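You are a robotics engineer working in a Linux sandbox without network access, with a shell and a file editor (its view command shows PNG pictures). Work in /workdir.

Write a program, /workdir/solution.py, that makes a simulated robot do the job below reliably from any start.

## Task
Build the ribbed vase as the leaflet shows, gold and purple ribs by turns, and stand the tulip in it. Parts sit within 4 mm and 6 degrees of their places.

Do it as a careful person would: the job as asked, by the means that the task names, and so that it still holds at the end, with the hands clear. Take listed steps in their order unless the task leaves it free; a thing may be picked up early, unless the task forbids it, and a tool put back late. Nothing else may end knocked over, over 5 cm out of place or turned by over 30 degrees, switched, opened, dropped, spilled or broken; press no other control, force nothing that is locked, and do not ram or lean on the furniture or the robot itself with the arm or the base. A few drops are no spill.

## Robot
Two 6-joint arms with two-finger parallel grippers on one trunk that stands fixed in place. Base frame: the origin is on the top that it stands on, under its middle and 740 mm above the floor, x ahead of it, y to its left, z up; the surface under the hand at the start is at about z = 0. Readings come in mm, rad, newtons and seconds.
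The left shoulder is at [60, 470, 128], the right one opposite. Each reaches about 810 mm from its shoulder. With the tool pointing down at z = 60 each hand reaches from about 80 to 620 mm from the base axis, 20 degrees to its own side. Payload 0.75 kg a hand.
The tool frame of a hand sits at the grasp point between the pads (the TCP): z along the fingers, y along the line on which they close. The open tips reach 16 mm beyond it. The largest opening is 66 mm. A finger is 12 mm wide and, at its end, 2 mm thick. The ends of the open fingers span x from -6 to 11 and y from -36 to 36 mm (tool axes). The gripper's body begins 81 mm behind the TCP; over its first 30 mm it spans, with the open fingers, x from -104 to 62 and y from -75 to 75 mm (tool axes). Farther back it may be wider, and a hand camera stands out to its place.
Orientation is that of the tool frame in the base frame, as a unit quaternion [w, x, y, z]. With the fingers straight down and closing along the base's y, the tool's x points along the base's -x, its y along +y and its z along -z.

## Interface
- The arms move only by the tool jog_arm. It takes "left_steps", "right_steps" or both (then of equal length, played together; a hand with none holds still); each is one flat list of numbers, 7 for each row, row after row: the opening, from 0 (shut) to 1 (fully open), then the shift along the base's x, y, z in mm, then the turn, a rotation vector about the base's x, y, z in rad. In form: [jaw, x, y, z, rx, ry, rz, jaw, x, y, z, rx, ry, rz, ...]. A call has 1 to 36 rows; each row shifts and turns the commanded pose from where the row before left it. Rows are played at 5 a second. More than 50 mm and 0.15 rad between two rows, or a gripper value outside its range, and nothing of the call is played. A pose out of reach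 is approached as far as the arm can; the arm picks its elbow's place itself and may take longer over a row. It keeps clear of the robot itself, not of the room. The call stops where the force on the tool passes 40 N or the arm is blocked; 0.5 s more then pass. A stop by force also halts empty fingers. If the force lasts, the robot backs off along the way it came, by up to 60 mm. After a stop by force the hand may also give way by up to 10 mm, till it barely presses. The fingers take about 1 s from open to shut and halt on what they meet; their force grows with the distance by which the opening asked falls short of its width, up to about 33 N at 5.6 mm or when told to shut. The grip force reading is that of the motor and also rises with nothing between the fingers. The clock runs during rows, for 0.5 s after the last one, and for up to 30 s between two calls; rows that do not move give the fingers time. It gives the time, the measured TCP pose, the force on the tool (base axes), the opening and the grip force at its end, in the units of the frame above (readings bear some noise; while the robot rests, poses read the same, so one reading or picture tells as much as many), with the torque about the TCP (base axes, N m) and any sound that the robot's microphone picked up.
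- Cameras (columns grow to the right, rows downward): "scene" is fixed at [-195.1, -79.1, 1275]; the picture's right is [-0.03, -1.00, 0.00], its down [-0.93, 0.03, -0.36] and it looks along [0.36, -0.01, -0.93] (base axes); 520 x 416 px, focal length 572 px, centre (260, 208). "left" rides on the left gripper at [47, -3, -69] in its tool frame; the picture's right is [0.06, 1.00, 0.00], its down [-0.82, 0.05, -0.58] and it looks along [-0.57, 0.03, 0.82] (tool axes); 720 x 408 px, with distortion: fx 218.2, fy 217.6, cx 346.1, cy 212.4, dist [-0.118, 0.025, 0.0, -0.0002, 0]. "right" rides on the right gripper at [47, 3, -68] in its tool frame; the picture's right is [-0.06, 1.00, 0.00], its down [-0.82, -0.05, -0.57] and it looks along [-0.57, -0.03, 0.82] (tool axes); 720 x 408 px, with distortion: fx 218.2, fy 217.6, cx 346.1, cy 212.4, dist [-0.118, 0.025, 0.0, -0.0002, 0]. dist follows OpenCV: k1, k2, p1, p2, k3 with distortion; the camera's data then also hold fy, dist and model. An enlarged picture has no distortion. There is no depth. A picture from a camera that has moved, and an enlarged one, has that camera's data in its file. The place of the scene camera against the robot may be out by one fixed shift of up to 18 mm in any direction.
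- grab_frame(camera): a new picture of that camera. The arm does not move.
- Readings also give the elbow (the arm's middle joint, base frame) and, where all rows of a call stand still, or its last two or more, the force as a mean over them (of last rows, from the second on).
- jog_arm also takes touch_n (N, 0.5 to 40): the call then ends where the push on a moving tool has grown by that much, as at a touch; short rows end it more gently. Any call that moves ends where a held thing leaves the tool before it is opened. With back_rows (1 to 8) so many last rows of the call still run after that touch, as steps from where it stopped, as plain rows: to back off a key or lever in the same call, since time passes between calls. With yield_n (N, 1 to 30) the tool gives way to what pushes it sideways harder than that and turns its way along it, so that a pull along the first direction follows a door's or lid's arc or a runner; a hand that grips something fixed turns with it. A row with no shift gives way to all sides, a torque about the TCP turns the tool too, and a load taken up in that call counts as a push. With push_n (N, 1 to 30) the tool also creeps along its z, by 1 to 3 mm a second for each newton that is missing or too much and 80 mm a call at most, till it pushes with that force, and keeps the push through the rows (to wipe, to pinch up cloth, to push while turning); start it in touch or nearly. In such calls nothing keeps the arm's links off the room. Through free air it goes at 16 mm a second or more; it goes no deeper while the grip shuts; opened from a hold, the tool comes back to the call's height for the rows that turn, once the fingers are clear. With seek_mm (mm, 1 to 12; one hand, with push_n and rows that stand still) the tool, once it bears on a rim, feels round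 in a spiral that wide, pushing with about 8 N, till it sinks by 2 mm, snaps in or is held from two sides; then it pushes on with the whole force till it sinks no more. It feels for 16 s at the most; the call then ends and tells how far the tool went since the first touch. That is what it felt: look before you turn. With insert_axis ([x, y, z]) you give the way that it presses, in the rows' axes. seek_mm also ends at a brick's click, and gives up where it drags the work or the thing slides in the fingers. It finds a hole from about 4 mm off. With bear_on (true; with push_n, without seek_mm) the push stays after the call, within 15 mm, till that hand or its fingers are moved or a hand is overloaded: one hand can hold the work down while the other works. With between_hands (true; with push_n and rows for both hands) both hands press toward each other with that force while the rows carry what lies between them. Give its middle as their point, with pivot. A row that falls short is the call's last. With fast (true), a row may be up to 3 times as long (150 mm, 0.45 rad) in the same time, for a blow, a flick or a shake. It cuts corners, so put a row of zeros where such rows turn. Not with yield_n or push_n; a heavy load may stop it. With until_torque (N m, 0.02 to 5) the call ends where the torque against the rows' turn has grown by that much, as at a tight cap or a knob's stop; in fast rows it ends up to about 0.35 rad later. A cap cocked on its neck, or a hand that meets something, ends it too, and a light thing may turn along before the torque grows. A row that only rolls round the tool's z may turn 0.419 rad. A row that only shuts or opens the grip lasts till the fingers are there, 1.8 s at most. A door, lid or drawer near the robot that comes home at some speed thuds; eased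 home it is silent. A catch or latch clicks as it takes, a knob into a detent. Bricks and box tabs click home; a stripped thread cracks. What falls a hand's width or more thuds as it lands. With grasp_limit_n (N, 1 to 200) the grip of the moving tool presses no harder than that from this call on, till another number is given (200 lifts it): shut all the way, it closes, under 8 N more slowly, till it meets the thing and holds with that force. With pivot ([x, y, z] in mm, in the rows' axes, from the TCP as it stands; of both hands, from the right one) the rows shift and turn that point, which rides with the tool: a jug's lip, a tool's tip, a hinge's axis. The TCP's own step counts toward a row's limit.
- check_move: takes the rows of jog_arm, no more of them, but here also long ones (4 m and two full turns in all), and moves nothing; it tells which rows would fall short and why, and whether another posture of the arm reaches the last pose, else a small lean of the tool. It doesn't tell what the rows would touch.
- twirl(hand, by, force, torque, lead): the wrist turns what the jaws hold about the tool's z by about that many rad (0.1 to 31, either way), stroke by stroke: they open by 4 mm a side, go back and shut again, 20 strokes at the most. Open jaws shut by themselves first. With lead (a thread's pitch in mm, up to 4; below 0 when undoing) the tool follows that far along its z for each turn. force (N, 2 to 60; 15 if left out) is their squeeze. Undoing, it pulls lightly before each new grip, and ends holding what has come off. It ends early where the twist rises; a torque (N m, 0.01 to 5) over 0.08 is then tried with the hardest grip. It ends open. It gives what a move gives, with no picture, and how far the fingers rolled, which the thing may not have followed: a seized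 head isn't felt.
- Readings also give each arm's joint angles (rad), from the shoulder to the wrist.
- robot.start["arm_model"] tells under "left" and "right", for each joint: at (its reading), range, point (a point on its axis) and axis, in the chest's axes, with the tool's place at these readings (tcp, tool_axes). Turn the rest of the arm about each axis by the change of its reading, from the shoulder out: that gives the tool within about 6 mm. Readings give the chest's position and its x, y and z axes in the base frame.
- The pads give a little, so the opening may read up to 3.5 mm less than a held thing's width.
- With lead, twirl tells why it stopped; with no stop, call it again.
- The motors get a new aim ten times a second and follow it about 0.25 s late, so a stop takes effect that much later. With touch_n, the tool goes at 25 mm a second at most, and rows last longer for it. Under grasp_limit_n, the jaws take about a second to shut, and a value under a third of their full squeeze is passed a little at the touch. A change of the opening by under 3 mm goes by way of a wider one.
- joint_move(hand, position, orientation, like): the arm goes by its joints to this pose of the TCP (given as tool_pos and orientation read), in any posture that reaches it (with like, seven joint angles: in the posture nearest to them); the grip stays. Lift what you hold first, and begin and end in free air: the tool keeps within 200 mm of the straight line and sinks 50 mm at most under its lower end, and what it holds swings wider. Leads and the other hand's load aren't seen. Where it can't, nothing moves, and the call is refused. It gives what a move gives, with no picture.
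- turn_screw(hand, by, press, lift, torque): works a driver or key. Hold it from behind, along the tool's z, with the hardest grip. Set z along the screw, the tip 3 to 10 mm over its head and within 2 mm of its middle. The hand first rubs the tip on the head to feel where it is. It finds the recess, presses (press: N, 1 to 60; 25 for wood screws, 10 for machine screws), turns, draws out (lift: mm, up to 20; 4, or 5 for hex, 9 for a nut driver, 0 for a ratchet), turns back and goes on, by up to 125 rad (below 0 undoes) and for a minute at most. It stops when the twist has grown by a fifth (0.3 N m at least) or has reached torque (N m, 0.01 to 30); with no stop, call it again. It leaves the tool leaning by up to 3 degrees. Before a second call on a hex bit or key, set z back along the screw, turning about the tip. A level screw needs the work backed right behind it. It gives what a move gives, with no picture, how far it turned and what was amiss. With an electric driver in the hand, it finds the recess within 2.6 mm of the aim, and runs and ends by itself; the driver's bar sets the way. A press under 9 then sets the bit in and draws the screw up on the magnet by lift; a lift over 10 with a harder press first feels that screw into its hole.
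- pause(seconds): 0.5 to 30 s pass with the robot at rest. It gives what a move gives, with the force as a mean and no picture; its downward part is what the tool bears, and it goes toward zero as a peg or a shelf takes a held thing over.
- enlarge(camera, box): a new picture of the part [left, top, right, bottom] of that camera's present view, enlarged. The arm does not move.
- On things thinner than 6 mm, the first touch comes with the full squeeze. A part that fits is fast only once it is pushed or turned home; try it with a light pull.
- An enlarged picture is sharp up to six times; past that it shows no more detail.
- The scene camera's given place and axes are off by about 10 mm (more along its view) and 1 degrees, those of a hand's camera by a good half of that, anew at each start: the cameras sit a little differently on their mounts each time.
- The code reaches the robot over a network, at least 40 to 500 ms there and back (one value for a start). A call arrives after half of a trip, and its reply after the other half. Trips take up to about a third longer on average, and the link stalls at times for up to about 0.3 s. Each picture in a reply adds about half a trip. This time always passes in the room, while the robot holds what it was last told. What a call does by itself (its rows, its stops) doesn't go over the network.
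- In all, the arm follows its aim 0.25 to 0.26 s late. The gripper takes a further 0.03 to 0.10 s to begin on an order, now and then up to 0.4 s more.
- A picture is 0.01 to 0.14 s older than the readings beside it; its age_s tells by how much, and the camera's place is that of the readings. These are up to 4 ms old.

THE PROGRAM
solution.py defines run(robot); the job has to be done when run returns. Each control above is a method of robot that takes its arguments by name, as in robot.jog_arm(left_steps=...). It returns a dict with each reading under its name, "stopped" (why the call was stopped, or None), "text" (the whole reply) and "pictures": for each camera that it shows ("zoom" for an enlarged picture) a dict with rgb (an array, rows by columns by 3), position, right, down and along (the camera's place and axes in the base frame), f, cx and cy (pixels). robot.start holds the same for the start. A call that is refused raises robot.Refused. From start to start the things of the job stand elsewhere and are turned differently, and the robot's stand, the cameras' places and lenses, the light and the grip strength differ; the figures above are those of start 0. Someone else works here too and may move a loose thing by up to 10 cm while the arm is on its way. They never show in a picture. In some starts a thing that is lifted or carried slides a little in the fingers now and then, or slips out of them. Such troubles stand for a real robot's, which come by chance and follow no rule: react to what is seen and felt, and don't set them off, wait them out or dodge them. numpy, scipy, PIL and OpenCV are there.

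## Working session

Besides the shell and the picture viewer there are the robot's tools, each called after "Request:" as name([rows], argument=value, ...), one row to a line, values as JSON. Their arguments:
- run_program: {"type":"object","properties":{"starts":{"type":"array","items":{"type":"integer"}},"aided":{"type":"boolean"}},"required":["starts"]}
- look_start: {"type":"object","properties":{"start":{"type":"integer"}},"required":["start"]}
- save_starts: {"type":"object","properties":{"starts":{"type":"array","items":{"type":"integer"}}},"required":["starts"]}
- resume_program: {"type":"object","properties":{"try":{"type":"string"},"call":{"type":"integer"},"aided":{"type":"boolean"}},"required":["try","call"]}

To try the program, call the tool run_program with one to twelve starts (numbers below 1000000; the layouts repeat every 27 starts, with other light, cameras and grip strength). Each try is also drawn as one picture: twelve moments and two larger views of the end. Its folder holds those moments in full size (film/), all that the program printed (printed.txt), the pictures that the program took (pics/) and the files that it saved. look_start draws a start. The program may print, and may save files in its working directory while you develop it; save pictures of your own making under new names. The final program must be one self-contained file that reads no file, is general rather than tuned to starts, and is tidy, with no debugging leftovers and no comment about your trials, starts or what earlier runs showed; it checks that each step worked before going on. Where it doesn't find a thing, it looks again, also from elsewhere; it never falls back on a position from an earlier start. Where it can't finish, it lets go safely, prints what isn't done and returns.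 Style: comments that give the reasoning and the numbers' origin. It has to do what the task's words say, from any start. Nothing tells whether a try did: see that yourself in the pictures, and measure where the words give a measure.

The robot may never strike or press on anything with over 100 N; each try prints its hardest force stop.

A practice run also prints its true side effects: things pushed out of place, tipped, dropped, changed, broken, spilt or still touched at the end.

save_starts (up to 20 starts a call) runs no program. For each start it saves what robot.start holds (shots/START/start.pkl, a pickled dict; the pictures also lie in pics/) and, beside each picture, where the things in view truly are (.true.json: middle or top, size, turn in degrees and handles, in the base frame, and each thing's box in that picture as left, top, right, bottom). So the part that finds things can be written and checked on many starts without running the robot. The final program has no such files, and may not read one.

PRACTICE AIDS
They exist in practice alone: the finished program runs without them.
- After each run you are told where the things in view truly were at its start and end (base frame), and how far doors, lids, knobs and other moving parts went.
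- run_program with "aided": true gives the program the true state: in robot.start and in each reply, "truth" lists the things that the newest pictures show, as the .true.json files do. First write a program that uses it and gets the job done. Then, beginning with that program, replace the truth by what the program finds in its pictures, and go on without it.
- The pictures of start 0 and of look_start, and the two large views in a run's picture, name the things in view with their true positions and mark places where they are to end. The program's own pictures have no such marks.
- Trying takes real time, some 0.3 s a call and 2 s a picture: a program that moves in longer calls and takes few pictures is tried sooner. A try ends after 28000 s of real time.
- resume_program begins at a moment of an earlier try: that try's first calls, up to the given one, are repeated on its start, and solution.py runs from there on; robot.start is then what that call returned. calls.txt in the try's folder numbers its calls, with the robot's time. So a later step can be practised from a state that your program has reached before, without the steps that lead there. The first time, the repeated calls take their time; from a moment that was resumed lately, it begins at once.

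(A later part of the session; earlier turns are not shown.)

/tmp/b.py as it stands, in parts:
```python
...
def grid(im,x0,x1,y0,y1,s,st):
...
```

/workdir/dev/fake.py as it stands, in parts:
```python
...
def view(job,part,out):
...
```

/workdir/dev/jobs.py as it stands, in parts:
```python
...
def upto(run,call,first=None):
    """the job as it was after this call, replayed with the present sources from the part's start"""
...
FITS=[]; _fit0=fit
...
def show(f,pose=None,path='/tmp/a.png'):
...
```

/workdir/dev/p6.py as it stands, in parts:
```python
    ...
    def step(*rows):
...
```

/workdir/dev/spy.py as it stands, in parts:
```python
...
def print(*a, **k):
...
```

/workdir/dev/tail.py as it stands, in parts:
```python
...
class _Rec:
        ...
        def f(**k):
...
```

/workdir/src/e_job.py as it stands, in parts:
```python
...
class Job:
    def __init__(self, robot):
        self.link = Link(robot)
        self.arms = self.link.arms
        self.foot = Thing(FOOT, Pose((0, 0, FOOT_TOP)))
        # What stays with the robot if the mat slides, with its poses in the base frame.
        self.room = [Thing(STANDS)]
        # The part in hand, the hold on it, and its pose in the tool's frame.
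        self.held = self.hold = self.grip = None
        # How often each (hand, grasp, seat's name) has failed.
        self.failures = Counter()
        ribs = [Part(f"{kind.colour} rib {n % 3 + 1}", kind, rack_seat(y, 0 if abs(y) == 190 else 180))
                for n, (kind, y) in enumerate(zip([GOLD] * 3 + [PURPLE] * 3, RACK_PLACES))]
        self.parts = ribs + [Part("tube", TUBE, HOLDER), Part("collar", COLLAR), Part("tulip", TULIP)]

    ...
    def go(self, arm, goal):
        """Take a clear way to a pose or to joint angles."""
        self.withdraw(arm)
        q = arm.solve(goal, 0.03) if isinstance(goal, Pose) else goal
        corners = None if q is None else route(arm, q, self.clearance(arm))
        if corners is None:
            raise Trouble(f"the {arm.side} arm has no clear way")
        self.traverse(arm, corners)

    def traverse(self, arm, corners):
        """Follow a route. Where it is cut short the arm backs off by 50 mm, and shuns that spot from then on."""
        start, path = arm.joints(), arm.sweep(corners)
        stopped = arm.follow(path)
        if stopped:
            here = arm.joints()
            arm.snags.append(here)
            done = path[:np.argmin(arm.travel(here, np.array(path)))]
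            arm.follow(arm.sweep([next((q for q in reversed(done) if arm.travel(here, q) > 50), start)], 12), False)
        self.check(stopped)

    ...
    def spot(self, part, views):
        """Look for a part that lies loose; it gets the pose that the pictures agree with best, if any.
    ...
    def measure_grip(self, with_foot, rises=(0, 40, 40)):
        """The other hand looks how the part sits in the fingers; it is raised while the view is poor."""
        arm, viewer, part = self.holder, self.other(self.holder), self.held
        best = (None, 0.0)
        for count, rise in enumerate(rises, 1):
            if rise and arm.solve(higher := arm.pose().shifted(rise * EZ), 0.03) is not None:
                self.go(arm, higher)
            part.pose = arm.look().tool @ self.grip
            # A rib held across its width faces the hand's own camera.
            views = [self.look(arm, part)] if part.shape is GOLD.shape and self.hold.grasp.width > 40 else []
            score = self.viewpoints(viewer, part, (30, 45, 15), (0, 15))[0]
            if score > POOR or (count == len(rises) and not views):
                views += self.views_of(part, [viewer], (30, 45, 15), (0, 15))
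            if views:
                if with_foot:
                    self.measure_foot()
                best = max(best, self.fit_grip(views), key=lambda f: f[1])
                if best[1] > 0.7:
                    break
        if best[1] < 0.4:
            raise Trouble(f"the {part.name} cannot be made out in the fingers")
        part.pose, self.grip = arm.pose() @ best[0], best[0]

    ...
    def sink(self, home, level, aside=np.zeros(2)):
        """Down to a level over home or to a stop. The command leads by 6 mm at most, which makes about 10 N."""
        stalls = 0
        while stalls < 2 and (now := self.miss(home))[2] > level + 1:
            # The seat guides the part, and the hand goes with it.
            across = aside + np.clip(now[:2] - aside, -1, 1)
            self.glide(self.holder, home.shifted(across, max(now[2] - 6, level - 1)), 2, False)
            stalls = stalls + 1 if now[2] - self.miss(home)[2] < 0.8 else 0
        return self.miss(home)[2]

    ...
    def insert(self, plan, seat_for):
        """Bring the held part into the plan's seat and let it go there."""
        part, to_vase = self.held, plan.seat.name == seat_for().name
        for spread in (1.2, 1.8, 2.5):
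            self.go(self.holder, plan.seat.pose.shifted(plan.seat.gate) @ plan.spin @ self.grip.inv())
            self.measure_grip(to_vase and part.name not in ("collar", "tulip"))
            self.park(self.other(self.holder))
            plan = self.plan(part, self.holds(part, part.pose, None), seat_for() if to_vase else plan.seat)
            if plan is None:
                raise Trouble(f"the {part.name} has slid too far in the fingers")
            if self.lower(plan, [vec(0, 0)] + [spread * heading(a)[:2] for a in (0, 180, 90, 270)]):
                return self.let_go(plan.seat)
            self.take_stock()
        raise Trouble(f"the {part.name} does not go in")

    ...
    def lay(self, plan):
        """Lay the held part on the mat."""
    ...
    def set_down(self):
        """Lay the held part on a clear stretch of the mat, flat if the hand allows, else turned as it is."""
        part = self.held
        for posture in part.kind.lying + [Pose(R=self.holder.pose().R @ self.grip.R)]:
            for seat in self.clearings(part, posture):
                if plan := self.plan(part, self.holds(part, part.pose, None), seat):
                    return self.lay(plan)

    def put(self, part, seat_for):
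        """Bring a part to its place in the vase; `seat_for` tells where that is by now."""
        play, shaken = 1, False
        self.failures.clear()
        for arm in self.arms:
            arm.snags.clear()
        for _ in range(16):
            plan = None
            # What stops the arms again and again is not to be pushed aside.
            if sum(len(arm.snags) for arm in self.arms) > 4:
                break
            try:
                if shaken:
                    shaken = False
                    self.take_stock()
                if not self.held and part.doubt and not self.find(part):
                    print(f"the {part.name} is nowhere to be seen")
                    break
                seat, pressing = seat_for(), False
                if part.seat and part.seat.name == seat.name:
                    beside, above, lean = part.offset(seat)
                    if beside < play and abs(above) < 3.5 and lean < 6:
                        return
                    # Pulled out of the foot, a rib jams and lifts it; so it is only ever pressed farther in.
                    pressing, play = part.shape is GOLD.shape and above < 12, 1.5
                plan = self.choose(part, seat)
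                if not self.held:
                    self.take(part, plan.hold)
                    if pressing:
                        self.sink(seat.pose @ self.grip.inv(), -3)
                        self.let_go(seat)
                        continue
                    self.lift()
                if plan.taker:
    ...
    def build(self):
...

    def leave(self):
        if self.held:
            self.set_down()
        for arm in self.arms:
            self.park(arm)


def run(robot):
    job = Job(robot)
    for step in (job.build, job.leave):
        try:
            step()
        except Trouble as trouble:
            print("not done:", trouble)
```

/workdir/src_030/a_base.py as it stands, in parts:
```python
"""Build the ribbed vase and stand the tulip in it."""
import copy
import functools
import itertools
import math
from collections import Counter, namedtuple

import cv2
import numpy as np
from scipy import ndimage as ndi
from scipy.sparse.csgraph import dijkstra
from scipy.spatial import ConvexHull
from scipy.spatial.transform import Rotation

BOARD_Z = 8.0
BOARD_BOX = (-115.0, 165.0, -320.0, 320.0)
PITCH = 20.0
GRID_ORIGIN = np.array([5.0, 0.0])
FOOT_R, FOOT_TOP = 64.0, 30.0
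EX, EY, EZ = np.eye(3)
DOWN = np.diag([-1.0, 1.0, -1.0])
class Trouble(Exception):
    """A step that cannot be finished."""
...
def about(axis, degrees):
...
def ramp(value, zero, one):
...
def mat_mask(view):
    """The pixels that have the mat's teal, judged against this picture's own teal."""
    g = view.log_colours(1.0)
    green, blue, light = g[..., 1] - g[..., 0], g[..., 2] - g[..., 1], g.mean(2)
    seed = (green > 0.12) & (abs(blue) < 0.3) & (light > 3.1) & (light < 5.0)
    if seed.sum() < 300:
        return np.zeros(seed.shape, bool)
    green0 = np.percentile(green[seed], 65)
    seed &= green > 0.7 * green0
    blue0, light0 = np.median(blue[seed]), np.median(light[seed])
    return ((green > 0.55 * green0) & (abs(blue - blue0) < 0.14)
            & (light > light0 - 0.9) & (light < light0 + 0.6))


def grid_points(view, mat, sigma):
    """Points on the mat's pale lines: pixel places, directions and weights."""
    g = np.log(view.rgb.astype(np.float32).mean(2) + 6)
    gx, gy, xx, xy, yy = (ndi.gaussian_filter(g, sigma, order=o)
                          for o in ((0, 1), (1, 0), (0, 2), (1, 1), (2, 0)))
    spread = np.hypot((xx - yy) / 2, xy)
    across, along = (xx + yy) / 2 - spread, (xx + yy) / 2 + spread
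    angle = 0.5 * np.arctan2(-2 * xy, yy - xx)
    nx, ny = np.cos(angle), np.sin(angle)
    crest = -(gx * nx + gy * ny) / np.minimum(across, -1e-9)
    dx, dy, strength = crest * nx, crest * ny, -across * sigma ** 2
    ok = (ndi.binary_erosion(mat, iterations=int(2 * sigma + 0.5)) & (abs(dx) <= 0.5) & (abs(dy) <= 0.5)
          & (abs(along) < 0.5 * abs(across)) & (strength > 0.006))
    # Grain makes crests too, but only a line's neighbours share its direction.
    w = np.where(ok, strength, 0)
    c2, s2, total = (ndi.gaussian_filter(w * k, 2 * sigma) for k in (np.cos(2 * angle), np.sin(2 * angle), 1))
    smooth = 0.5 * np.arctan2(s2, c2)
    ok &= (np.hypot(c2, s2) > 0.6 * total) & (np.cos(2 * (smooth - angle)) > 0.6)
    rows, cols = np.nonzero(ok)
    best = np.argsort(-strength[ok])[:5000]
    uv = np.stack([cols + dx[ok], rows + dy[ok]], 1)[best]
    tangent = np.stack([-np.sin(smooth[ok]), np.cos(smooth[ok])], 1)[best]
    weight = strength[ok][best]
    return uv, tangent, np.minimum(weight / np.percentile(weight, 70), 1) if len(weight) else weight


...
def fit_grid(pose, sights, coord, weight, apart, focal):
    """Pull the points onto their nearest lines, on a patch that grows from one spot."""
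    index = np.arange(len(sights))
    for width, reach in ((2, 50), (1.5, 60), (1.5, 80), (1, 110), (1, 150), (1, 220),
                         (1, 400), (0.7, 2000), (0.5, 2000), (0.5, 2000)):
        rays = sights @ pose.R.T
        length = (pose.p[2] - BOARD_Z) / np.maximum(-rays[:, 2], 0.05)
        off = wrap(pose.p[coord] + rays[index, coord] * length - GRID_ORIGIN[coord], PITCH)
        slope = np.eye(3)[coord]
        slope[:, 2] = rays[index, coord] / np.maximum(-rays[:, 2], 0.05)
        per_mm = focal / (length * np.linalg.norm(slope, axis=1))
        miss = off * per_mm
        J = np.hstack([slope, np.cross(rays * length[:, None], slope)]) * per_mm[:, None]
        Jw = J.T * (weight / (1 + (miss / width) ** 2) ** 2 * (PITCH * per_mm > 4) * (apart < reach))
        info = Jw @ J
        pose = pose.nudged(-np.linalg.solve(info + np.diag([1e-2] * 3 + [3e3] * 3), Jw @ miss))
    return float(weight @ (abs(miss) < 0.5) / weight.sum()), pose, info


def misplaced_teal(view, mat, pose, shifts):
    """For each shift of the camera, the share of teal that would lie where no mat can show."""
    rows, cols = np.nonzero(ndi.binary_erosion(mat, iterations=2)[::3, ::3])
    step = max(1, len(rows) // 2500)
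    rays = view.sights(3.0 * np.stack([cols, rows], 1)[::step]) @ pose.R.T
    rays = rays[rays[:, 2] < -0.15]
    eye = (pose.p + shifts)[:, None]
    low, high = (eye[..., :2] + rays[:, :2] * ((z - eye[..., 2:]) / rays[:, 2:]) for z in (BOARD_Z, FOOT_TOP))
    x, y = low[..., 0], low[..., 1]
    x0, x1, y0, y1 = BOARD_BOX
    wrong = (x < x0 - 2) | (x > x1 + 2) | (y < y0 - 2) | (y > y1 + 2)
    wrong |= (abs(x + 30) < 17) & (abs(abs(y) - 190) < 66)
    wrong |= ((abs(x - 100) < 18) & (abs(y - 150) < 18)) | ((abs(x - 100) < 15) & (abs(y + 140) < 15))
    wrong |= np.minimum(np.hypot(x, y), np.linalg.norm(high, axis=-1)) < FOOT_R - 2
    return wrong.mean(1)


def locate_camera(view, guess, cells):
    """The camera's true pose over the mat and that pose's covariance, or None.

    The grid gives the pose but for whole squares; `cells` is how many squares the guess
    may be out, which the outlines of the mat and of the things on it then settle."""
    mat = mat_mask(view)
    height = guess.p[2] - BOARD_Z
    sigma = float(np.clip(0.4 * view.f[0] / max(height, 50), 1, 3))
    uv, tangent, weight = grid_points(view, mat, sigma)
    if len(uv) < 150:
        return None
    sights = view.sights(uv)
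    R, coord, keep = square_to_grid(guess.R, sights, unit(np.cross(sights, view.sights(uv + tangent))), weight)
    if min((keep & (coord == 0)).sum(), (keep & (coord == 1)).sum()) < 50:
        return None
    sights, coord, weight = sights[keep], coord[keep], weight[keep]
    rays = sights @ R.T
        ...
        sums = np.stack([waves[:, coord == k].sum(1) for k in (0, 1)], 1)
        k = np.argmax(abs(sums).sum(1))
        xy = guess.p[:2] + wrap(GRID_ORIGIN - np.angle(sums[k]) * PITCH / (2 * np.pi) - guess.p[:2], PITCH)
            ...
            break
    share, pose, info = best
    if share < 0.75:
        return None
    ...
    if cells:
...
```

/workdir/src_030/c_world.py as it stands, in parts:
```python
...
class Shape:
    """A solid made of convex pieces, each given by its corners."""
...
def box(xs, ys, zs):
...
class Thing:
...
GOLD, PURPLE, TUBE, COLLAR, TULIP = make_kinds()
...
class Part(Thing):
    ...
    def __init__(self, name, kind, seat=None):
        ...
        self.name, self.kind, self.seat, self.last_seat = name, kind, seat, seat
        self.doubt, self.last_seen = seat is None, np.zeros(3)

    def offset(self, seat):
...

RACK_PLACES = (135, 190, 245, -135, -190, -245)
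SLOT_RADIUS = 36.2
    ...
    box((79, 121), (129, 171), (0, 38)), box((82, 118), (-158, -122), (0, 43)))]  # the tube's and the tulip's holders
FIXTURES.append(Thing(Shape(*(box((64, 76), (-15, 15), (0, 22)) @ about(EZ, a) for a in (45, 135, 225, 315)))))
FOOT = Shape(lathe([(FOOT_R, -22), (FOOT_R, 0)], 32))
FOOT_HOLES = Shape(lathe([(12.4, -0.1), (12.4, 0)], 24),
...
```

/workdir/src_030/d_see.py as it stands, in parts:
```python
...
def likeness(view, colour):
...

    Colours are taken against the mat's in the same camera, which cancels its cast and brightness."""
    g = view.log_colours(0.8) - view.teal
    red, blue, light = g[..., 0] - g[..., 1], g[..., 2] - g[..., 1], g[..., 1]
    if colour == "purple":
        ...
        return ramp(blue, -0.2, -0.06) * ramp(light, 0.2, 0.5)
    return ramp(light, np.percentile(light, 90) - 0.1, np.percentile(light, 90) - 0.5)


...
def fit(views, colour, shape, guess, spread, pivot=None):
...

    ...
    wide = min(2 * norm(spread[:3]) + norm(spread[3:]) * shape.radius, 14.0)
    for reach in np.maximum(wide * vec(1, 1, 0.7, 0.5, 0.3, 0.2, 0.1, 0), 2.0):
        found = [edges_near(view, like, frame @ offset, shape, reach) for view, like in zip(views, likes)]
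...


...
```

```bash
cd /workdir; python3 - <<'E'
def edit(path,pairs):
    s=open(path).read()
    for a,b in pairs:
        assert s.count(a)==1,(path,a,s.count(a)); s=s.replace(a,b)
    open(path,'w').write(s)

edit('src/a_base.py',[
('"""Build the ribbed vase and stand the tulip in it."""\n',
'''"""Build the ribbed vase and stand the tulip in it.

The arms' readings are out by millimetres and degrees, while a rib's tab has a quarter of a
millimetre of play a side. So nothing is taken from the readings alone:

* The grid on the kit's mat tells each hand camera where it truly is. These fixes calibrate a
  model of each arm's errors, and all work is done in the frame of the mat's board.
* A part's pose comes from fitting its outline to the edges of its colour: before it is taken,
  again in the fingers (seen by the other hand), and once more after it has been let go.
* Grasps, handovers and routes are planned against solid models of the hands and the kit.

Lengths are in mm; angles are in degrees where they are named so or are whole numbers, else in rad.
"""
'''),
('''BOARD_Z = 8.0
BOARD_BOX = (-115.0, 165.0, -320.0, 320.0)
PITCH = 20.0
GRID_ORIGIN = np.array([5.0, 0.0])
FOOT_R, FOOT_TOP = 64.0, 30.0
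''','''# The board's frame has its origin on the table under the middle of the vase's foot, and the grid's
# axes: x away from the robot, z up. The kit's sizes are measured in pictures against that grid.
BOARD_Z = 8.0
BOARD_BOX = (-115.0, 165.0, -320.0, 320.0)  # from x to x, from y to y
PITCH = 20.0
GRID_ORIGIN = np.array([5.0, 0.0])
FOOT_R, FOOT_TOP = 64.0, 30.0
'''),
('''    """The pixels that have the mat's teal, judged against this picture's own teal."""
''','''    """The pixels that have the mat's teal, judged against this picture's own teal.

    The limits are in logarithms of colour ratios; wood, paper and parts all have less green over red."""
'''),
('''    """Points on the mat's pale lines: pixel places, directions and weights."""
''','''    """Points on the mat's pale lines: pixel places, directions and weights.

    A line is a crest of brightness: sharply curved across, hardly at all along."""
'''),
('''    """Pull the points onto their nearest lines, on a patch that grows from one spot."""
''','''    """Pull the points onto their nearest lines; gives the share that fit, the pose and its information.

    The patch grows from one spot, as far points would at first be pulled onto the wrong lines."""
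'''),
('''    wrong |= (abs(x + 30) < 17) & (abs(abs(y) - 190) < 66)
''','''    # The racks, the two holders and the foot cover it; each is taken a little smaller than it is.
    wrong |= (abs(x + 30) < 17) & (abs(abs(y) - 190) < 66)
'''),
('''    sigma = float(np.clip(0.4 * view.f[0] / max(height, 50), 1, 3))
''','''    # The blur suits a line about a millimetre wide.
    sigma = float(np.clip(0.4 * view.f[0] / max(height, 50), 1, 3))
'''),
('''    share, pose, info = best
''','''    # On the right lines nine points in ten fit; on wrong ones, half at best.
    share, pose, info = best
'''),
])

edit('src/d_see.py',[
('''    Colours are taken against the mat's in the same camera, which cancels its cast and brightness."""
''','''    Colours are taken against the mat's in the same camera, which cancels its cast and brightness.
    Each ramp spans the gap between the part's own shades and those of the things round it."""
'''),
('''    return ramp(light, np.percentile(light, 90) - 0.1''','''    # The foot's holes are merely darker than its top.
    return ramp(light, np.percentile(light, 90) - 0.1'''),
('''    for reach in np.maximum(''','''    # Edges are sought ever nearer; at most 14 mm off, or those of a neighbour would be taken.
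    for reach in np.maximum('''),
])

edit('src/e_job.py',[
('''        self.failures = Counter()
''','''        self.failures = Counter()
        # How often the arms were stopped on their way, with the present part.
        self.stops = 0
'''),
('''        if corners is None:
            raise Trouble(f"the {arm.side} arm has no clear way")
''','''        if corners is None:
            # What stopped it before may only have been a load that had slid, so those spots get another chance.
            arm.snags.clear()
            raise Trouble(f"the {arm.side} arm has no clear way")
'''),
('''            arm.snags.append(here)
''','''            arm.snags.append(here)
            self.stops += 1
'''),
('''        play, shaken = 1, False
        self.failures.clear()
''','''        misfits, shaken, self.stops = 0, False, 0
        self.failures.clear()
'''),
('''            if sum(len(arm.snags) for arm in self.arms) > 4:
''','''            if self.stops > 4:
'''),
('''                    if beside < play and abs(above) < 3.5 and lean < 6:
                        return
                    # Pulled out of the foot, a rib jams and lifts it; so it is only ever pressed farther in.
                    pressing, play = part.shape is GOLD.shape and above < 12, 1.5
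''','''                    # The task allows 4 mm and 6 degrees. Once it has been pressed home, more leaning is down to the slot's play.
                    if beside < (1 if misfits < 2 else 1.5) and abs(above) < 3.5 and lean < 6:
                        part.placed = True
                        return
                    misfits += 1
                    if misfits == 1:
                        shaken = part.doubt = True
                        print(f"the {part.name} seems to be off its place; looking again")
                        continue
                    # Pulled out of the foot, a rib jams and lifts it; so it is only ever pressed farther in.
                    pressing = part.shape is GOLD.shape and above < 12
'''),
('''    for step in (job.build, job.leave):
        try:
            step()
        except Trouble as trouble:
            print("not done:", trouble)
''','''    try:
        job.build()
    except Trouble as trouble:
        print(f"{trouble}; not put in:", ", ".join(part.name for part in job.parts if not part.placed))
    try:
        job.leave()
    except Trouble as trouble:
        print(f"{trouble}; the hands are not clear")
'''),
('''                    return self.lay(plan)

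''','''                    return self.lay(plan)
        raise Trouble(f"the {part.name} cannot be laid down anywhere")

'''),
('''    def leave(self):
''','''    def leave(self):
        """Empty the hands and take them away from the work."""
'''),
('''        """Down to a level over home or to a stop. The command leads by 6 mm at most, which makes about 10 N."""
''','''        """Down to a level over home or to a stop; gives the height reached.

        The command leads by 6 mm at most, which on these soft joints makes less than 10 N."""
'''),
('''        for spread in (1.2, 1.8, 2.5):
''','''        # The tip's place is known to about 0.6 mm, so after a miss it is tried twice that far off, then farther.
        for spread in (1.2, 1.8, 2.5):
'''),
('''        if best[1] < 0.4:
''','''        # In a clear view over 0.7 of the right outline is borne out; a wrong one stays under 0.4.
        if best[1] < 0.4:
'''),
])
edit('src/c_world.py',[
('''        self.doubt, self.last_seen = seat is None, np.zeros(3)
''','''        self.doubt, self.last_seen, self.placed = seat is None, np.zeros(3), False
'''),
('''RACK_PLACES = (135''','''# The kit's fixtures are part of the board, so these hold wherever it lies.
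RACK_PLACES = (135'''),
('''FIXTURES.append(Thing(Shape(*(box((64, 76), (-15, 15), (0, 22)) @ about(EZ, a) for a in (45, 135, 225, 315)))))
''','''FIXTURES.append(Thing(Shape(*(box((64, 76), (-15, 15), (0, 22)) @ about(EZ, a) for a in (45, 135, 225, 315)))))  # the foot's stops
'''),
])
E
grep -n "set_down" src/*.py; dev/build.sh dev/spy.py; python3 -m pyflakes <(cat src/[a-e]_*.py) 2>&1 | head; awk 'length>135' src/*.py | wc -l
```

```text
src/e_job.py:672:    def set_down(self):
src/e_job.py:745:            self.set_down()
1964 solution.py
python3.13: No module named pyflakes
3
```

```bash
cd /workdir; sed -i 's/    # On the right lines nine points in ten fit; on wrong ones, half at best./    # On the right lines some nine points in ten fit, on wrong ones far fewer./' src/a_base.py
sed -i 's/        # In a clear view over 0.7 of the right outline is borne out; a wrong one stays under 0.4./        # In a clear view over 0.7 of the right outline is borne out, of a wrong one about half as much./' src/e_job.py
dev/build.sh dev/spy.py
```

```text
1964 solution.py
```

Request:
run_program(starts=[123,125,126,118], aided=true)

```text
start 123: the program ran to its end; ended at 1350 s after 524 calls; force stops 0; side effects: none; picture: runs/031_start123/film.png
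truly, at the start (base frame, mm): gold vase rib middle [180.0, 85.0, 84.0], turned -180.0 degrees; purple vase rib middle [180.0, -185.0, 84.0], turned -180.0 degrees; gold vase rib middle [190.0, 140.0, 84.0], turned 0.0 degrees; purple vase rib middle [190.0, -240.0, 84.0], turned 0.0 degrees; gold vase rib middle [180.0, 195.0, 84.0], turned -180.0 degrees; purple vase rib middle [180.0, -295.0, 84.0], turned -180.0 degrees; teal vase tube middle [315.0, 100.0, 87.0], turned -90.0 degrees; gold vase collar middle [220.0, -389.0, 11.0], turned -57.0 degrees; red glitter tulip middle [366.0, -198.0, 15.0], turned 23.0 degrees; vase leaflet middle [510.0, -50.0, 133.0], turned -90.0 degrees; marble vase foot middle [215.0, -50.0, 19.0], turned -90.0 degrees; teal project board middle [240.0, -50.0, 22.0], turned -90.0 degrees
truly, at the end (base frame, mm): gold vase rib middle [216.0, -91.0, 88.0], turned -89.0 degrees; purple vase rib middle [216.0, -9.0, 88.0], turned 90.0 degrees; gold vase rib middle [252.0, -30.0, 88.0], turned 30.0 degrees; purple vase rib middle [252.0, -70.0, 88.0], turned -30.0 degrees; gold vase rib middle [180.0, -30.0, 88.0], turned 150.0 degrees; purple vase rib middle [181.0, -71.0, 88.0], turned -150.0 degrees; teal vase tube middle [216.0, -50.0, 93.0], turned -60.0 degrees; gold vase collar middle [217.0, -49.0, 149.0], turned 44.0 degrees; red glitter tulip middle [219.0, -52.0, 129.0], turned -157.0 degrees

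start 125: the program ran to its end; ended at 1397 s after 535 calls; force stops 0; side effects: none; picture: runs/031_start125/film.png
truly, at the start (base frame, mm): gold vase rib middle [230.0, 35.0, 84.0], turned 180.0 degrees; purple vase rib middle [230.0, -235.0, 84.0], turned 180.0 degrees; gold vase rib middle [240.0, 90.0, 84.0], turned 0.0 degrees; purple vase rib middle [240.0, -290.0, 84.0], turned 0.0 degrees; gold vase rib middle [230.0, 145.0, 84.0], turned 180.0 degrees; purple vase rib middle [230.0, -345.0, 84.0], turned 180.0 degrees; teal vase tube middle [365.0, 50.0, 87.0], turned -90.0 degrees; gold vase collar middle [209.0, -429.0, 13.0], turned 95.0 degrees; red glitter tulip middle [407.0, -130.0, 19.0], turned 7.0 degrees; marble vase foot middle [265.0, -100.0, 19.0], turned -90.0 degrees; teal project board middle [290.0, -100.0, 22.0], turned -90.0 degrees; vase leaflet middle [555.0, -82.0, 133.0], turned -89.0 degrees
truly, at the end (base frame, mm): gold vase rib middle [266.0, -140.0, 88.0], turned -90.0 degrees; purple vase rib middle [266.0, -58.0, 88.0], turned 90.0 degrees; gold vase rib middle [302.0, -79.0, 88.0], turned 30.0 degrees; purple vase rib middle [301.0, -121.0, 88.0], turned -30.0 degrees; gold vase rib middle [230.0, -79.0, 88.0], turned 151.0 degrees; purple vase rib middle [231.0, -121.0, 88.0], turned -150.0 degrees; teal vase tube middle [266.0, -100.0, 93.0], turned -59.0 degrees; gold vase collar middle [266.0, -100.0, 149.0], turned 169.0 degrees; red glitter tulip middle [263.0, -100.0, 129.0], turned 69.0 degrees; marble vase foot middle [266.0, -100.0, 19.0], turned -90.0 degrees; teal project board middle [290.0, -100.0, 22.0], turned -90.0 degrees

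start 126: the program ran to its end; ended at 1661 s after 623 calls; force stops 0; side effects: none; picture: runs/031_start126/film.png
truly, at the start (base frame, mm): gold vase rib middle [280.0, 85.0, 84.0], turned -180.0 degrees; purple vase rib middle [280.0, -185.0, 84.0], turned -180.0 degrees; gold vase rib middle [290.0, 140.0, 84.0], turned 0.0 degrees; purple vase rib middle [290.0, -240.0, 84.0], turned 0.0 degrees; gold vase rib middle [280.0, 195.0, 84.0], turned -180.0 degrees; purple vase rib middle [280.0, -295.0, 84.0], turned -180.0 degrees; teal vase tube middle [415.0, 100.0, 87.0], turned -90.0 degrees; gold vase collar middle [259.0, -356.0, 15.0], turned 153.0 degrees; red glitter tulip middle [378.0, -171.0, 19.0], turned -35.0 degrees; marble vase foot middle [315.0, -50.0, 19.0], turned -90.0 degrees; teal project board middle [340.0, -50.0, 22.0], turned -90.0 degrees; vase leaflet middle [596.0, -166.0, 133.0], turned -91.0 degrees
truly, at the end (base frame, mm): gold vase rib middle [314.0, -88.0, 96.0], turned -95.0 degrees; purple vase rib middle [320.0, -7.0, 90.0], turned 84.0 degrees; gold vase rib middle [353.0, -27.0, 92.0], turned 25.0 degrees; purple vase rib middle [352.0, -68.0, 95.0], turned -34.0 degrees; gold vase rib middle [284.0, -22.0, 91.0], turned 146.0 degrees; purple vase rib middle [279.0, -63.0, 94.0], turned -155.0 degrees; teal vase tube middle [317.0, -46.0, 98.0], turned -177.0 degrees; gold vase collar middle [259.0, -356.0, 15.0], turned 153.0 degrees; red glitter tulip middle [377.0, -170.0, 19.0], turned -35.0 degrees
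the tube seems to be off its place; looking again
the fingers missed the tube
the tube is nowhere to be seen
the tube is not in its place; not put in: tube, collar, tulip

start 118: the program ran to its end; ended at 1436 s after 539 calls; force stops 0; side effects: none; picture: runs/031_start118/film.png
truly, at the start (base frame, mm): gold vase rib middle [230.0, 35.0, 84.0], turned -180.0 degrees; purple vase rib middle [230.0, -235.0, 84.0], turned -180.0 degrees; gold vase rib middle [240.0, 90.0, 84.0], turned 0.0 degrees; purple vase rib middle [240.0, -290.0, 84.0], turned 0.0 degrees; gold vase rib middle [230.0, 145.0, 84.0], turned -180.0 degrees; purple vase rib middle [230.0, -345.0, 84.0], turned -180.0 degrees; teal vase tube middle [365.0, 50.0, 87.0], turned -90.0 degrees; gold vase collar middle [317.0, -400.0, 15.0], turned 23.0 degrees; red glitter tulip middle [388.0, -129.0, 19.0], turned 26.0 degrees; marble vase foot middle [265.0, -100.0, 19.0], turned -90.0 degrees; teal project board middle [290.0, -100.0, 22.0], turned -90.0 degrees; vase leaflet middle [560.0, -100.0, 133.0], turned -90.0 degrees
truly, at the end (base frame, mm): gold vase rib middle [267.0, -141.0, 88.0], turned -89.0 degrees; purple vase rib middle [266.0, -59.0, 88.0], turned 91.0 degrees; gold vase rib middle [302.0, -79.0, 88.0], turned 31.0 degrees; purple vase rib middle [302.0, -120.0, 88.0], turned -30.0 degrees; gold vase rib middle [230.0, -80.0, 88.0], turned 150.0 degrees; purple vase rib middle [231.0, -121.0, 88.0], turned -149.0 degrees; teal vase tube middle [266.0, -100.0, 93.0], turned 166.0 degrees; gold vase collar middle [266.0, -100.0, 149.0], turned 9.0 degrees; red glitter tulip middle [268.0, -102.0, 129.0], turned -93.0 degrees; marble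 vase foot middle [266.0, -100.0, 19.0], turned -89.0 degrees; teal project board middle [290.0, -100.0, 22.0], turned -90.0 degrees
solution.py:241: RuntimeWarning: divide by zero encountered in divide
  per_mm = focal / (length * np.linalg.norm(slope, axis=1))
solution.py:242: RuntimeWarning: invalid value encountered in multiply
  miss = off * per_mm
solution.py:243: RuntimeWarning: invalid value encountered in multiply
  J = np.hstack([slope, np.cross(rays * length[:, None], slope)]) * per_mm[:, None]
```

```bash
cd /workdir; grep -n "" runs/031_start126/spy.txt | sed -n '/== purple rib 3/,$p' | cut -c1-260
```

```text
43:== purple rib 3 from call 314
44:[778 #314] choose purple rib 3 right>210 score -2 at [ 0.  0. 60.] z [-0.5  0.  -0.9] drop 0
45:[802 #323] take gap 5.7 [0.7] slip [ 0.3  0.  -0.8  0.  -0.  -0. ]
46:[829 #337] measure_foot [ 1.  -0.6] 0.2 [0.73, 0.17] true [([316.0, -50.0], -89.0), ([340.0, -50.0], -90.0)]
47:[829 #337] measure_grip est [-52.9 -29.3 123.5] err [-0.9 -0.3  0.5] tilt 0/0 yaw -150/-150 tip moved [-0.2  1.2 -0.5] turned [-0.   0.   0.2] [0.95]
48:[866 #351] lower True est [-34.3 -20.1  88.7] err [-1.3 -0.1  0.7] tilt 1/0 yaw -150/-150 calls 13
49:[890 #361] measure purple rib 3 True est [-34.6 -20.9  89.2] err [-0.6 -0.9  1.2] tilt 0/0 yaw -150/-150 [1.0] off [0.1 1.  0.1]
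50:== tube from call 361
51:[890 #361] choose tube right>tube score -4 at [  6.1   0.  155.5] z [-0.9  0.  -0.5] drop 8
52:[925 #372] take gap 22.6 [0.84] slip [-0.  -0.3 -0.5  0.  -0.  -0. ]
53:[962 #387] measure_foot [1. 0.] 0.2 [0.91, 0.25] true [([317.0, -50.0], -89.0), ([340.0, -50.0], -90.0)]
54:[962 #387] measure_grip est [ -0.3  -0.8 267.9] err [-0.3 -0.8  0.9] tilt 2/1 yaw -89/-180 tip moved [0.4 1.5 2. ] turned [ 0.2  1.4 -0.8] [0.96]
55:[1018 #409] lower True est [  2.3  -1.2 101.3] err [ 1.3 -1.2 -0.7] tilt 0/0 yaw -90/180 calls 21
56:[1044 #420] measure tube True est [-0.8 -4.  90.1] err [-2.8 -4.  -2.9] tilt 4/0 yaw -0/180 [0.83] off [ 1.1 -3.1  3.8]
57:the tube seems to be off its place; looking again
58:[1059 #423] take_stock base [array([-318.9,   51.1,    2.9]), array([-333.7,   50.1,   -2.4])]
59:[1082 #430] measure tube True est [-4.2 -5.1 91.2] err [-6.2 -5.1 -1.8] tilt 6/0 yaw -0/180 [0.75] off [ 1.8 -2.   6.1]
60:[1082 #430] choose tube right>tube score -9 at [  6.1   0.  155.5] z [-0.9  0.  -0.5] drop 8
61:[1123 #439] take gap 25.6 [0.55] slip [-0.8 -0.2  1.3  0.1 -0.3 -0. ]
62:[1152 #453] measure_foot [1. 0.] 0.2 [0.1, 0.03] true [([319.0, -62.0], -95.0), ([340.0, -50.0], -90.0)]
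63:[1152 #453] measure_grip est [  4.9  -3.9 268.1] err [-1.1 -1.9  1.1] tilt 9/8 yaw -14/178 tip moved [ 8.9  6.5 13.1] turned [-0.8  8.2 -2.4] [0.99]
64:[1214 #478] lower True est [  2.   -0.4 100.1] err [-0.   0.6  0.1] tilt 0/1 yaw -15/177 calls 24
65:[1240 #489] measure tube True est [ 0.4  0.4 97.2] err [-1.6 -2.6 -0.8] tilt 7/5 yaw -0/179 [0.76] off [0.2 4.  6.7]
66:[1240 #489] choose tube left>tube score -6 at [  6.1   0.  155.5] z [-0.9  0.  -0.5] drop 8
67:the fingers missed the tube
68:[1301 #505] take_stock base [array([-318.8,   51. ,    2.8]), array([-333.6,   50.1,   -3. ])]
69:[1324 #512] measure tube False est [-0.4  0.8 97.1] err [-2.4 -3.2 -0.9] tilt 7/5 yaw -0/-177 [0.38, 0.38] off [0.4 3.9 7. ]
70:the tube is nowhere to be seen
71:the tube is not in its place; not put in: tube, collar, tulip
```

View /workdir/runs/031_start126/film.png

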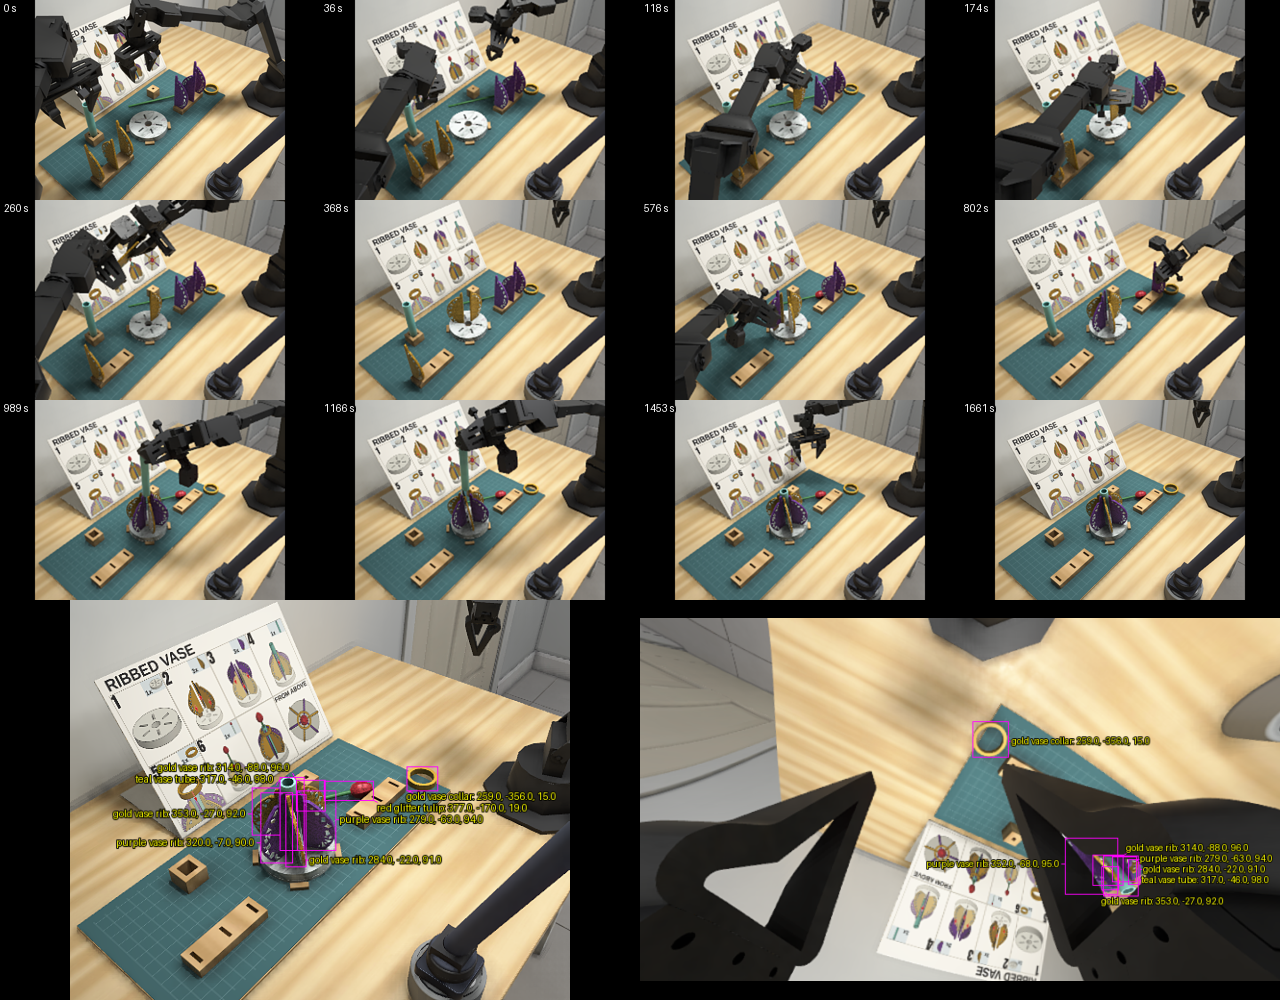

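```bash
cd /workdir; cat > /tmp/t.py <<'E'
exec(open('/workdir/dev/jobs.py').read())
j=upto('031_start126',431)
F=[f for f in FITS if f['by']=='measure']
for k,f in enumerate(F):
    show(f,path=f'/tmp/a{k}.png'); print(f['result'][1],f['result'][0].p,f['result'][0](158*EZ),[v.pose.p for v,_ in f['views']])
ims=[cv2.imread(f'/tmp/a{k}.png') for k in range(len(F))]; w=max(i.shape[1] for i in ims)
cv2.imwrite('/tmp/a.png',np.vstack([np.pad(i,((0,0),(0,w-i.shape[1]),(0,0))) for i in ims]))
E
python3 /tmp/t.py 2>&1 | tail; grep -h "measure tube\|measure collar\|measure tulip" runs/0[23]*/spy.txt | grep " off " | cut -d']' -f2- | cut -c1-150 | sort | head -120
```

```text
the tube seems to be off its place; looking again
replay ended: 431 wants jog_arm
0.8333333333333334 [-3.1 -8.7 11.3] [  1.5   0.6 168.9] [array([-114.6, -115.7,  209.3]), array([-163.5,   -0.4,  208.4])]
0.7534246575342466 [-10.2 -11.   12.6] [  1.8   0.7 169.7] [array([-143.5,  -86.7,  205.1]), array([-159.8,   37.9,  203.7])]
 measure collar True est [  0.    0.2 149.3] err [-1.   0.2  0.3] tilt 1/180 yaw 1/-45 [0.81] off [0.2 0.6 0.6]
 measure collar True est [  0.1   0.9 149.4] err [-0.9 -0.1  0.4] tilt 0/0 yaw 1/-169 [0.73] off [1.3 0.7 0.5]
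 measure collar True est [  0.2   0.1 149.2] err [-0.8  0.1  0.2] tilt 1/0 yaw 1/52 [0.75] off [0.4 0.5 0.6]
 measure collar True est [  0.2   0.3 149.2] err [-0.8  0.3  0.2] tilt 1/0 yaw -5/128 [0.71] off [0.3 0.5 0.4]
 measure collar True est [  0.2   0.9 149.2] err [-0.8 -0.1  0.2] tilt 0/0 yaw 1/-180 [0.77] off [0.1 0.5 0.2]
 measure collar True est [  0.2   1.6 149.2] err [-0.8 -0.4  0.2] tilt 0/0 yaw 1/-72 [0.76] off [0.4 0.4 0.2]
 measure collar True est [  0.3   0.9 149.6] err [-1.7 -0.1  0.6] tilt 0/0 yaw 3/100 [0.74] off [0.1 0.8 0.1]
 measure collar True est [  0.4  -1.7 148.7] err [-0.6 -1.7 -0.3] tilt 1/0 yaw 4/103 [0.63] off [ 2.2 -0.1  0.7]
 measure collar True est [  0.6   0.5 149.3] err [-1.4 -0.5  0.3] tilt 0/0 yaw -1/44 [0.75] off [0.4 0.6 0.1]
 measure collar True est [  0.7  -0.2 149. ] err [-1.3 -0.2 -0. ] tilt 0/0 yaw 1/9 [0.72] off [0.2 0.2 0.3]
 measure collar True est [  1.1   1.  149.2] err [-0.9 -0.   0.2] tilt 0/0 yaw 2/20 [0.78] off [0.3 0.5 0.3]
 measure collar True est [  1.2   0.4 149.5] err [-0.8 -0.6  0.5] tilt 0/0 yaw 3/135 [0.73] off [0.3 0.8 0.4]
 measure collar True est [  1.5   1.5 149.3] err [-0.5  0.5  0.3] tilt 1/0 yaw 1/-156 [0.74] off [0.4 0.6 0.7]
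 measure collar True est [  1.9   0.2 149.3] err [-0.1  0.2  0.3] tilt 0/0 yaw -2/20 [0.76] off [0.3 0.5 0.3]
 measure collar True est [ -0.1   3.2 149. ] err [-0.1  1.2 -0. ] tilt 1/0 yaw -3/-147 [0.8] off [0.5 0.2 0.7]
 measure collar True est [ -0.1  -1.5 149.6] err [-1.1 -0.5  0.6] tilt 0/0 yaw 2/53 [0.74] off [0.1 0.9 0.2]
 measure collar True est [ -0.3   0.4 149.3] err [-1.3 -0.6  0.3] tilt 0/0 yaw -1/115 [0.77] off [1.6 0.6 0.3]
 measure collar True est [ -0.3   1.3 149.4] err [-1.3 -0.7  0.4] tilt 0/0 yaw -1/-44 [0.75] off [1.2 0.7 0.3]
 measure collar True est [ -0.5  -0.3 149.6] err [-1.5 -0.3  0.6] tilt 0/0 yaw 1/169 [0.73] off [0.3 0.8 0.4]
 measure collar True est [ -0.7   1.9 149.2] err [-0.7 -0.1  0.2] tilt 1/0 yaw 1/-43 [0.77] off [0.2 0.5 0.6]
 measure collar True est [ -0.8   0.9 149.3] err [-0.8 -0.1  0.3] tilt 0/180 yaw -1/28 [0.73] off [0.5 0.6 0. ]
 measure collar True est [ -1.3   1.6 149.2] err [-1.3 -0.4  0.2] tilt 0/0 yaw 1/137 [0.75] off [1.9 0.5 0.1]
 measure tube False est [ 0.9 -0.6 93.2] err [-51.1   7.4   0.2] tilt 0/0 yaw 2/77 [0.01] off [ 0. -0.  0.]
 measure tube False est [-0.4  0.8 97.1] err [-2.4 -3.2 -0.9] tilt 7/5 yaw -0/-177 [0.38, 0.38] off [0.4 3.9 7. ]
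 measure tube True est [ 0.1 -2.1 93.8] err [-0.9 -2.1  0.8] tilt 2/0 yaw 1/-59 [0.97] off [0.6 0.5 1.5]
 measure tube True est [ 0.1 -2.2 93.6] err [-1.9 -3.2  0.6] tilt 2/0 yaw 0/177 [0.91] off [0.5 0.4 1.8]
 measure tube True est [ 0.2  1.1 93.1] err [-0.8  1.1  0.1] tilt 2/0 yaw 1/14 [0.78] off [ 0.7 -0.2  1.5]
 measure tube True est [ 0.3 -1.  93.8] err [-0.7 -1.   0.8] tilt 1/0 yaw -1/180 [0.98] off [1.1 0.6 0.9]
 measure tube True est [ 0.3 -2.  94. ] err [-0.7 -3.   1. ] tilt 1/0 yaw -1/76 [0.94] off [0.5 0.7 1.3]
 measure tube True est [ 0.4  0.4 94. ] err [-0.6 -0.6  1. ] tilt 0/0 yaw 0/59 [0.97] off [0.8 0.8 0.4]
 measure tube True est [ 0.4  0.4 97.2] err [-1.6 -2.6 -0.8] tilt 7/5 yaw -0/179 [0.76] off [0.2 4.  6.7]
 measure tube True est [ 0.7  0.6 93. ] err [-0.3  0.6  0. ] tilt 0/0 yaw 0/-88 [0.83] off [ 0.1 -0.3  0.3]
 measure tube True est [ 0.7 -1.8 93.6] err [-0.3 -1.8  0.6] tilt 1/0 yaw 1/-100 [0.89] off [0.3 0.4 1.5]
 measure tube True est [ 1.  -0.5 93.7] err [ 0.  -0.5  0.7] tilt 1/0 yaw -0/-60 [0.88] off [0.3 0.4 0.9]
 measure tube True est [ 1.1 -1.3 90.3] err [ 0.1 -1.3 -2.7] tilt 1/0 yaw 0/45 [0.8] off [ 0.2 -2.9  1.3]
 measure tube True est [ 1.2 -0.7 93.4] err [ 0.2 -0.7  0.4] tilt 1/0 yaw -1/43 [0.9] off [0.3 0.2 1.2]
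 measure tube True est [ 1.4 -0.5 93. ] err [ 0.4 -1.5 -0. ] tilt 1/0 yaw -1/59 [0.78] off [ 0.2 -0.3  1.3]
 measure tube True est [ 1.4 -1.3 93.2] err [ 0.4 -2.3  0.2] tilt 2/0 yaw -1/-30 [0.91] off [0.5 0.  1.5]
 measure tube True est [ 1.6  0.8 92.9] err [ 0.6 -1.2 -0.1] tilt 1/0 yaw 1/-74 [0.82] off [ 1.1 -0.3  0.9]
 measure tube True est [ 1.6 -1.7 93.4] err [ 0.6 -1.7  0.4] tilt 2/0 yaw 1/166 [0.93] off [0.6 0.2 1.8]
 measure tube True est [ 1.9  0.2 93.9] err [0.9 0.2 0.9] tilt 1/0 yaw 1/46 [1.0] off [0.5 0.7 0.6]
 measure tube True est [ 2.2 -0.3 93.5] err [ 1.2 -1.3  0.5] tilt 2/0 yaw 0/149 [0.97] off [0.5 0.3 1.9]
 measure tube True est [-0.3  0.9 93.3] err [-1.3  0.9  0.3] tilt 1/0 yaw 0/0 [0.91] off [0.4 0.  0.9]
 measure tube True est [-0.6 -0.1 93.3] err [-0.6 -2.1  0.3] tilt 2/0 yaw 0/165 [0.88] off [0.3 0.1 1.5]
 measure tube True est [-0.8  2.9 93.3] err [-0.8  0.9  0.3] tilt 1/0 yaw 0/-90 [0.93] off [0.4 0.1 0.8]
 measure tube True est [-0.8 -4.  90.1] err [-2.8 -4.  -2.9] tilt 4/0 yaw -0/180 [0.83] off [ 1.1 -3.1  3.8]
 measure tube True est [-1.1 -0.9 93.3] err [-1.1  0.1  0.3] tilt 1/0 yaw 2/33 [0.93] off [0.4 0.  0.7]
 measure tube True est [-1.4 -0.2 93.6] err [-1.4 -1.2  0.6] tilt 1/0 yaw 1/-89 [0.93] off [1.3 0.4 1.2]
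 measure tube True est [-4.2 -5.1 91.2] err [-6.2 -5.1 -1.8] tilt 6/0 yaw -0/180 [0.75] off [ 1.8 -2.   6.1]
 measure tube True est [12.   2.  93.4] err [-41.   10.    0.4] tilt 7/0 yaw 3/-62 [0.56] off [3.2 0.1 7.3]
 measure tulip True est [  0.9   1.  130.1] err [-1.1 -1.   1.1] tilt 6/4 yaw 1/129 [0.85] off [0.1 0.8 6.2]
 measure tulip True est [  1.2  -2.2 130.3] err [ 0.2 -0.2  1.3] tilt 3/3 yaw 1/41 [0.87] off [0.2 1.1 2.6]
 measure tulip True est [  1.6  -0.2 129.7] err [-0.4 -0.2  0.7] tilt 3/4 yaw 2/-85 [0.78] off [0.2 0.5 3.1]
 measure tulip True est [  2.3   0.2 130.1] err [-1.7 -0.8  1.1] tilt 4/3 yaw -3/-41 [0.8] off [0.2 0.9 4.2]
 measure tulip True est [  2.4  -1.5 130.1] err [-0.6  0.5  1.1] tilt 3/4 yaw 1/-93 [0.88] off [0.2 0.8 3.5]
 measure tulip True est [  2.7  -0.5 130.1] err [-0.3  0.5  1.1] tilt 4/4 yaw 4/-172 [0.87] off [0.2 0.9 3.5]
 measure tulip True est [  2.8  -0.2 130.2] err [-0.2  0.8  1.2] tilt 3/2 yaw 1/150 [0.76] off [0.2 0.9 3.3]
 measure tulip True est [  2.9   1.7 130.2] err [-0.1 -0.3  1.2] tilt 2/1 yaw -2/-145 [0.83] off [2.8 1.  2. ]
 measure tulip True est [  3.5  -3.7 130.1] err [-0.5 -1.7  1.1] tilt 2/1 yaw 1/-157 [0.83] off [0.3 0.9 2.1]
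 measure tulip True est [  4.5  -2.4 130.2] err [ 0.5 -1.4  1.2] tilt 3/3 yaw 2/-19 [0.78] off [0.4 1.  2.8]
 measure tulip True est [ -0.    0.6 130.4] err [-0.  -1.4  1.4] tilt 6/3 yaw 0/-127 [0.89] off [0.1 1.2 5.9]
 measure tulip True est [ -0.1   3.1 130.3] err [-0.1  0.1  1.3] tilt 4/3 yaw 1/-169 [0.83] off [0.3 1.1 3.8]
 measure tulip True est [ -0.2   2.9 130.3] err [-0.2 -0.1  1.3] tilt 3/2 yaw -3/38 [0.79] off [3.8 1.1 3.2]
 measure tulip True est [ -0.7   3.7 130.2] err [0.3 0.7 1.2] tilt 3/3 yaw -1/-178 [0.85] off [4.2 1.  3.4]
 measure tulip True est [ -1.    0.6 130. ] err [-0.   0.6  1. ] tilt 4/4 yaw 1/-100 [0.76] off [0.2 0.8 4.1]
 measure tulip True est [ -1.5   0.9 130.4] err [ 0.5 -1.1  1.4] tilt 5/4 yaw -1/11 [0.84] off [0.2 1.2 4.5]
 measure tulip True est [ -2.1   3.4 130.4] err [-0.1  0.4  1.4] tilt 3/3 yaw -0/-102 [0.9] off [3.9 1.1 3.2]
 measure tulip True est [ -2.3   3.5 129.8] err [-1.3 -0.5  0.8] tilt 3/3 yaw 1/64 [0.83] off [4.  0.6 2.6]
 measure tulip True est [ -2.4  -1.1 130.3] err [-0.4 -0.1  1.3] tilt 3/3 yaw 1/-144 [0.88] off [3.1 1.1 2.9]
 measure tulip True est [ -2.7  -0.5 129.5] err [-0.7 -0.5  0.5] tilt 2/3 yaw -2/140 [0.82] off [0.3 0.2 2.2]
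 measure tulip True est [ -3.1   1.4 130.2] err [-1.1  0.4  1.2] tilt 3/3 yaw -2/28 [0.9] off [0.3 1.  2.7]
 measure tulip True est [ -3.2   2.1 130. ] err [-1.2 -0.9  1. ] tilt 4/4 yaw -1/-108 [0.82] off [0.2 0.8 3.7]
 measure tulip True est [ -3.2  -0.4 129.6] err [-1.2 -0.4  0.6] tilt 3/4 yaw 0/69 [0.82] off [0.3 0.3 2.8]
```

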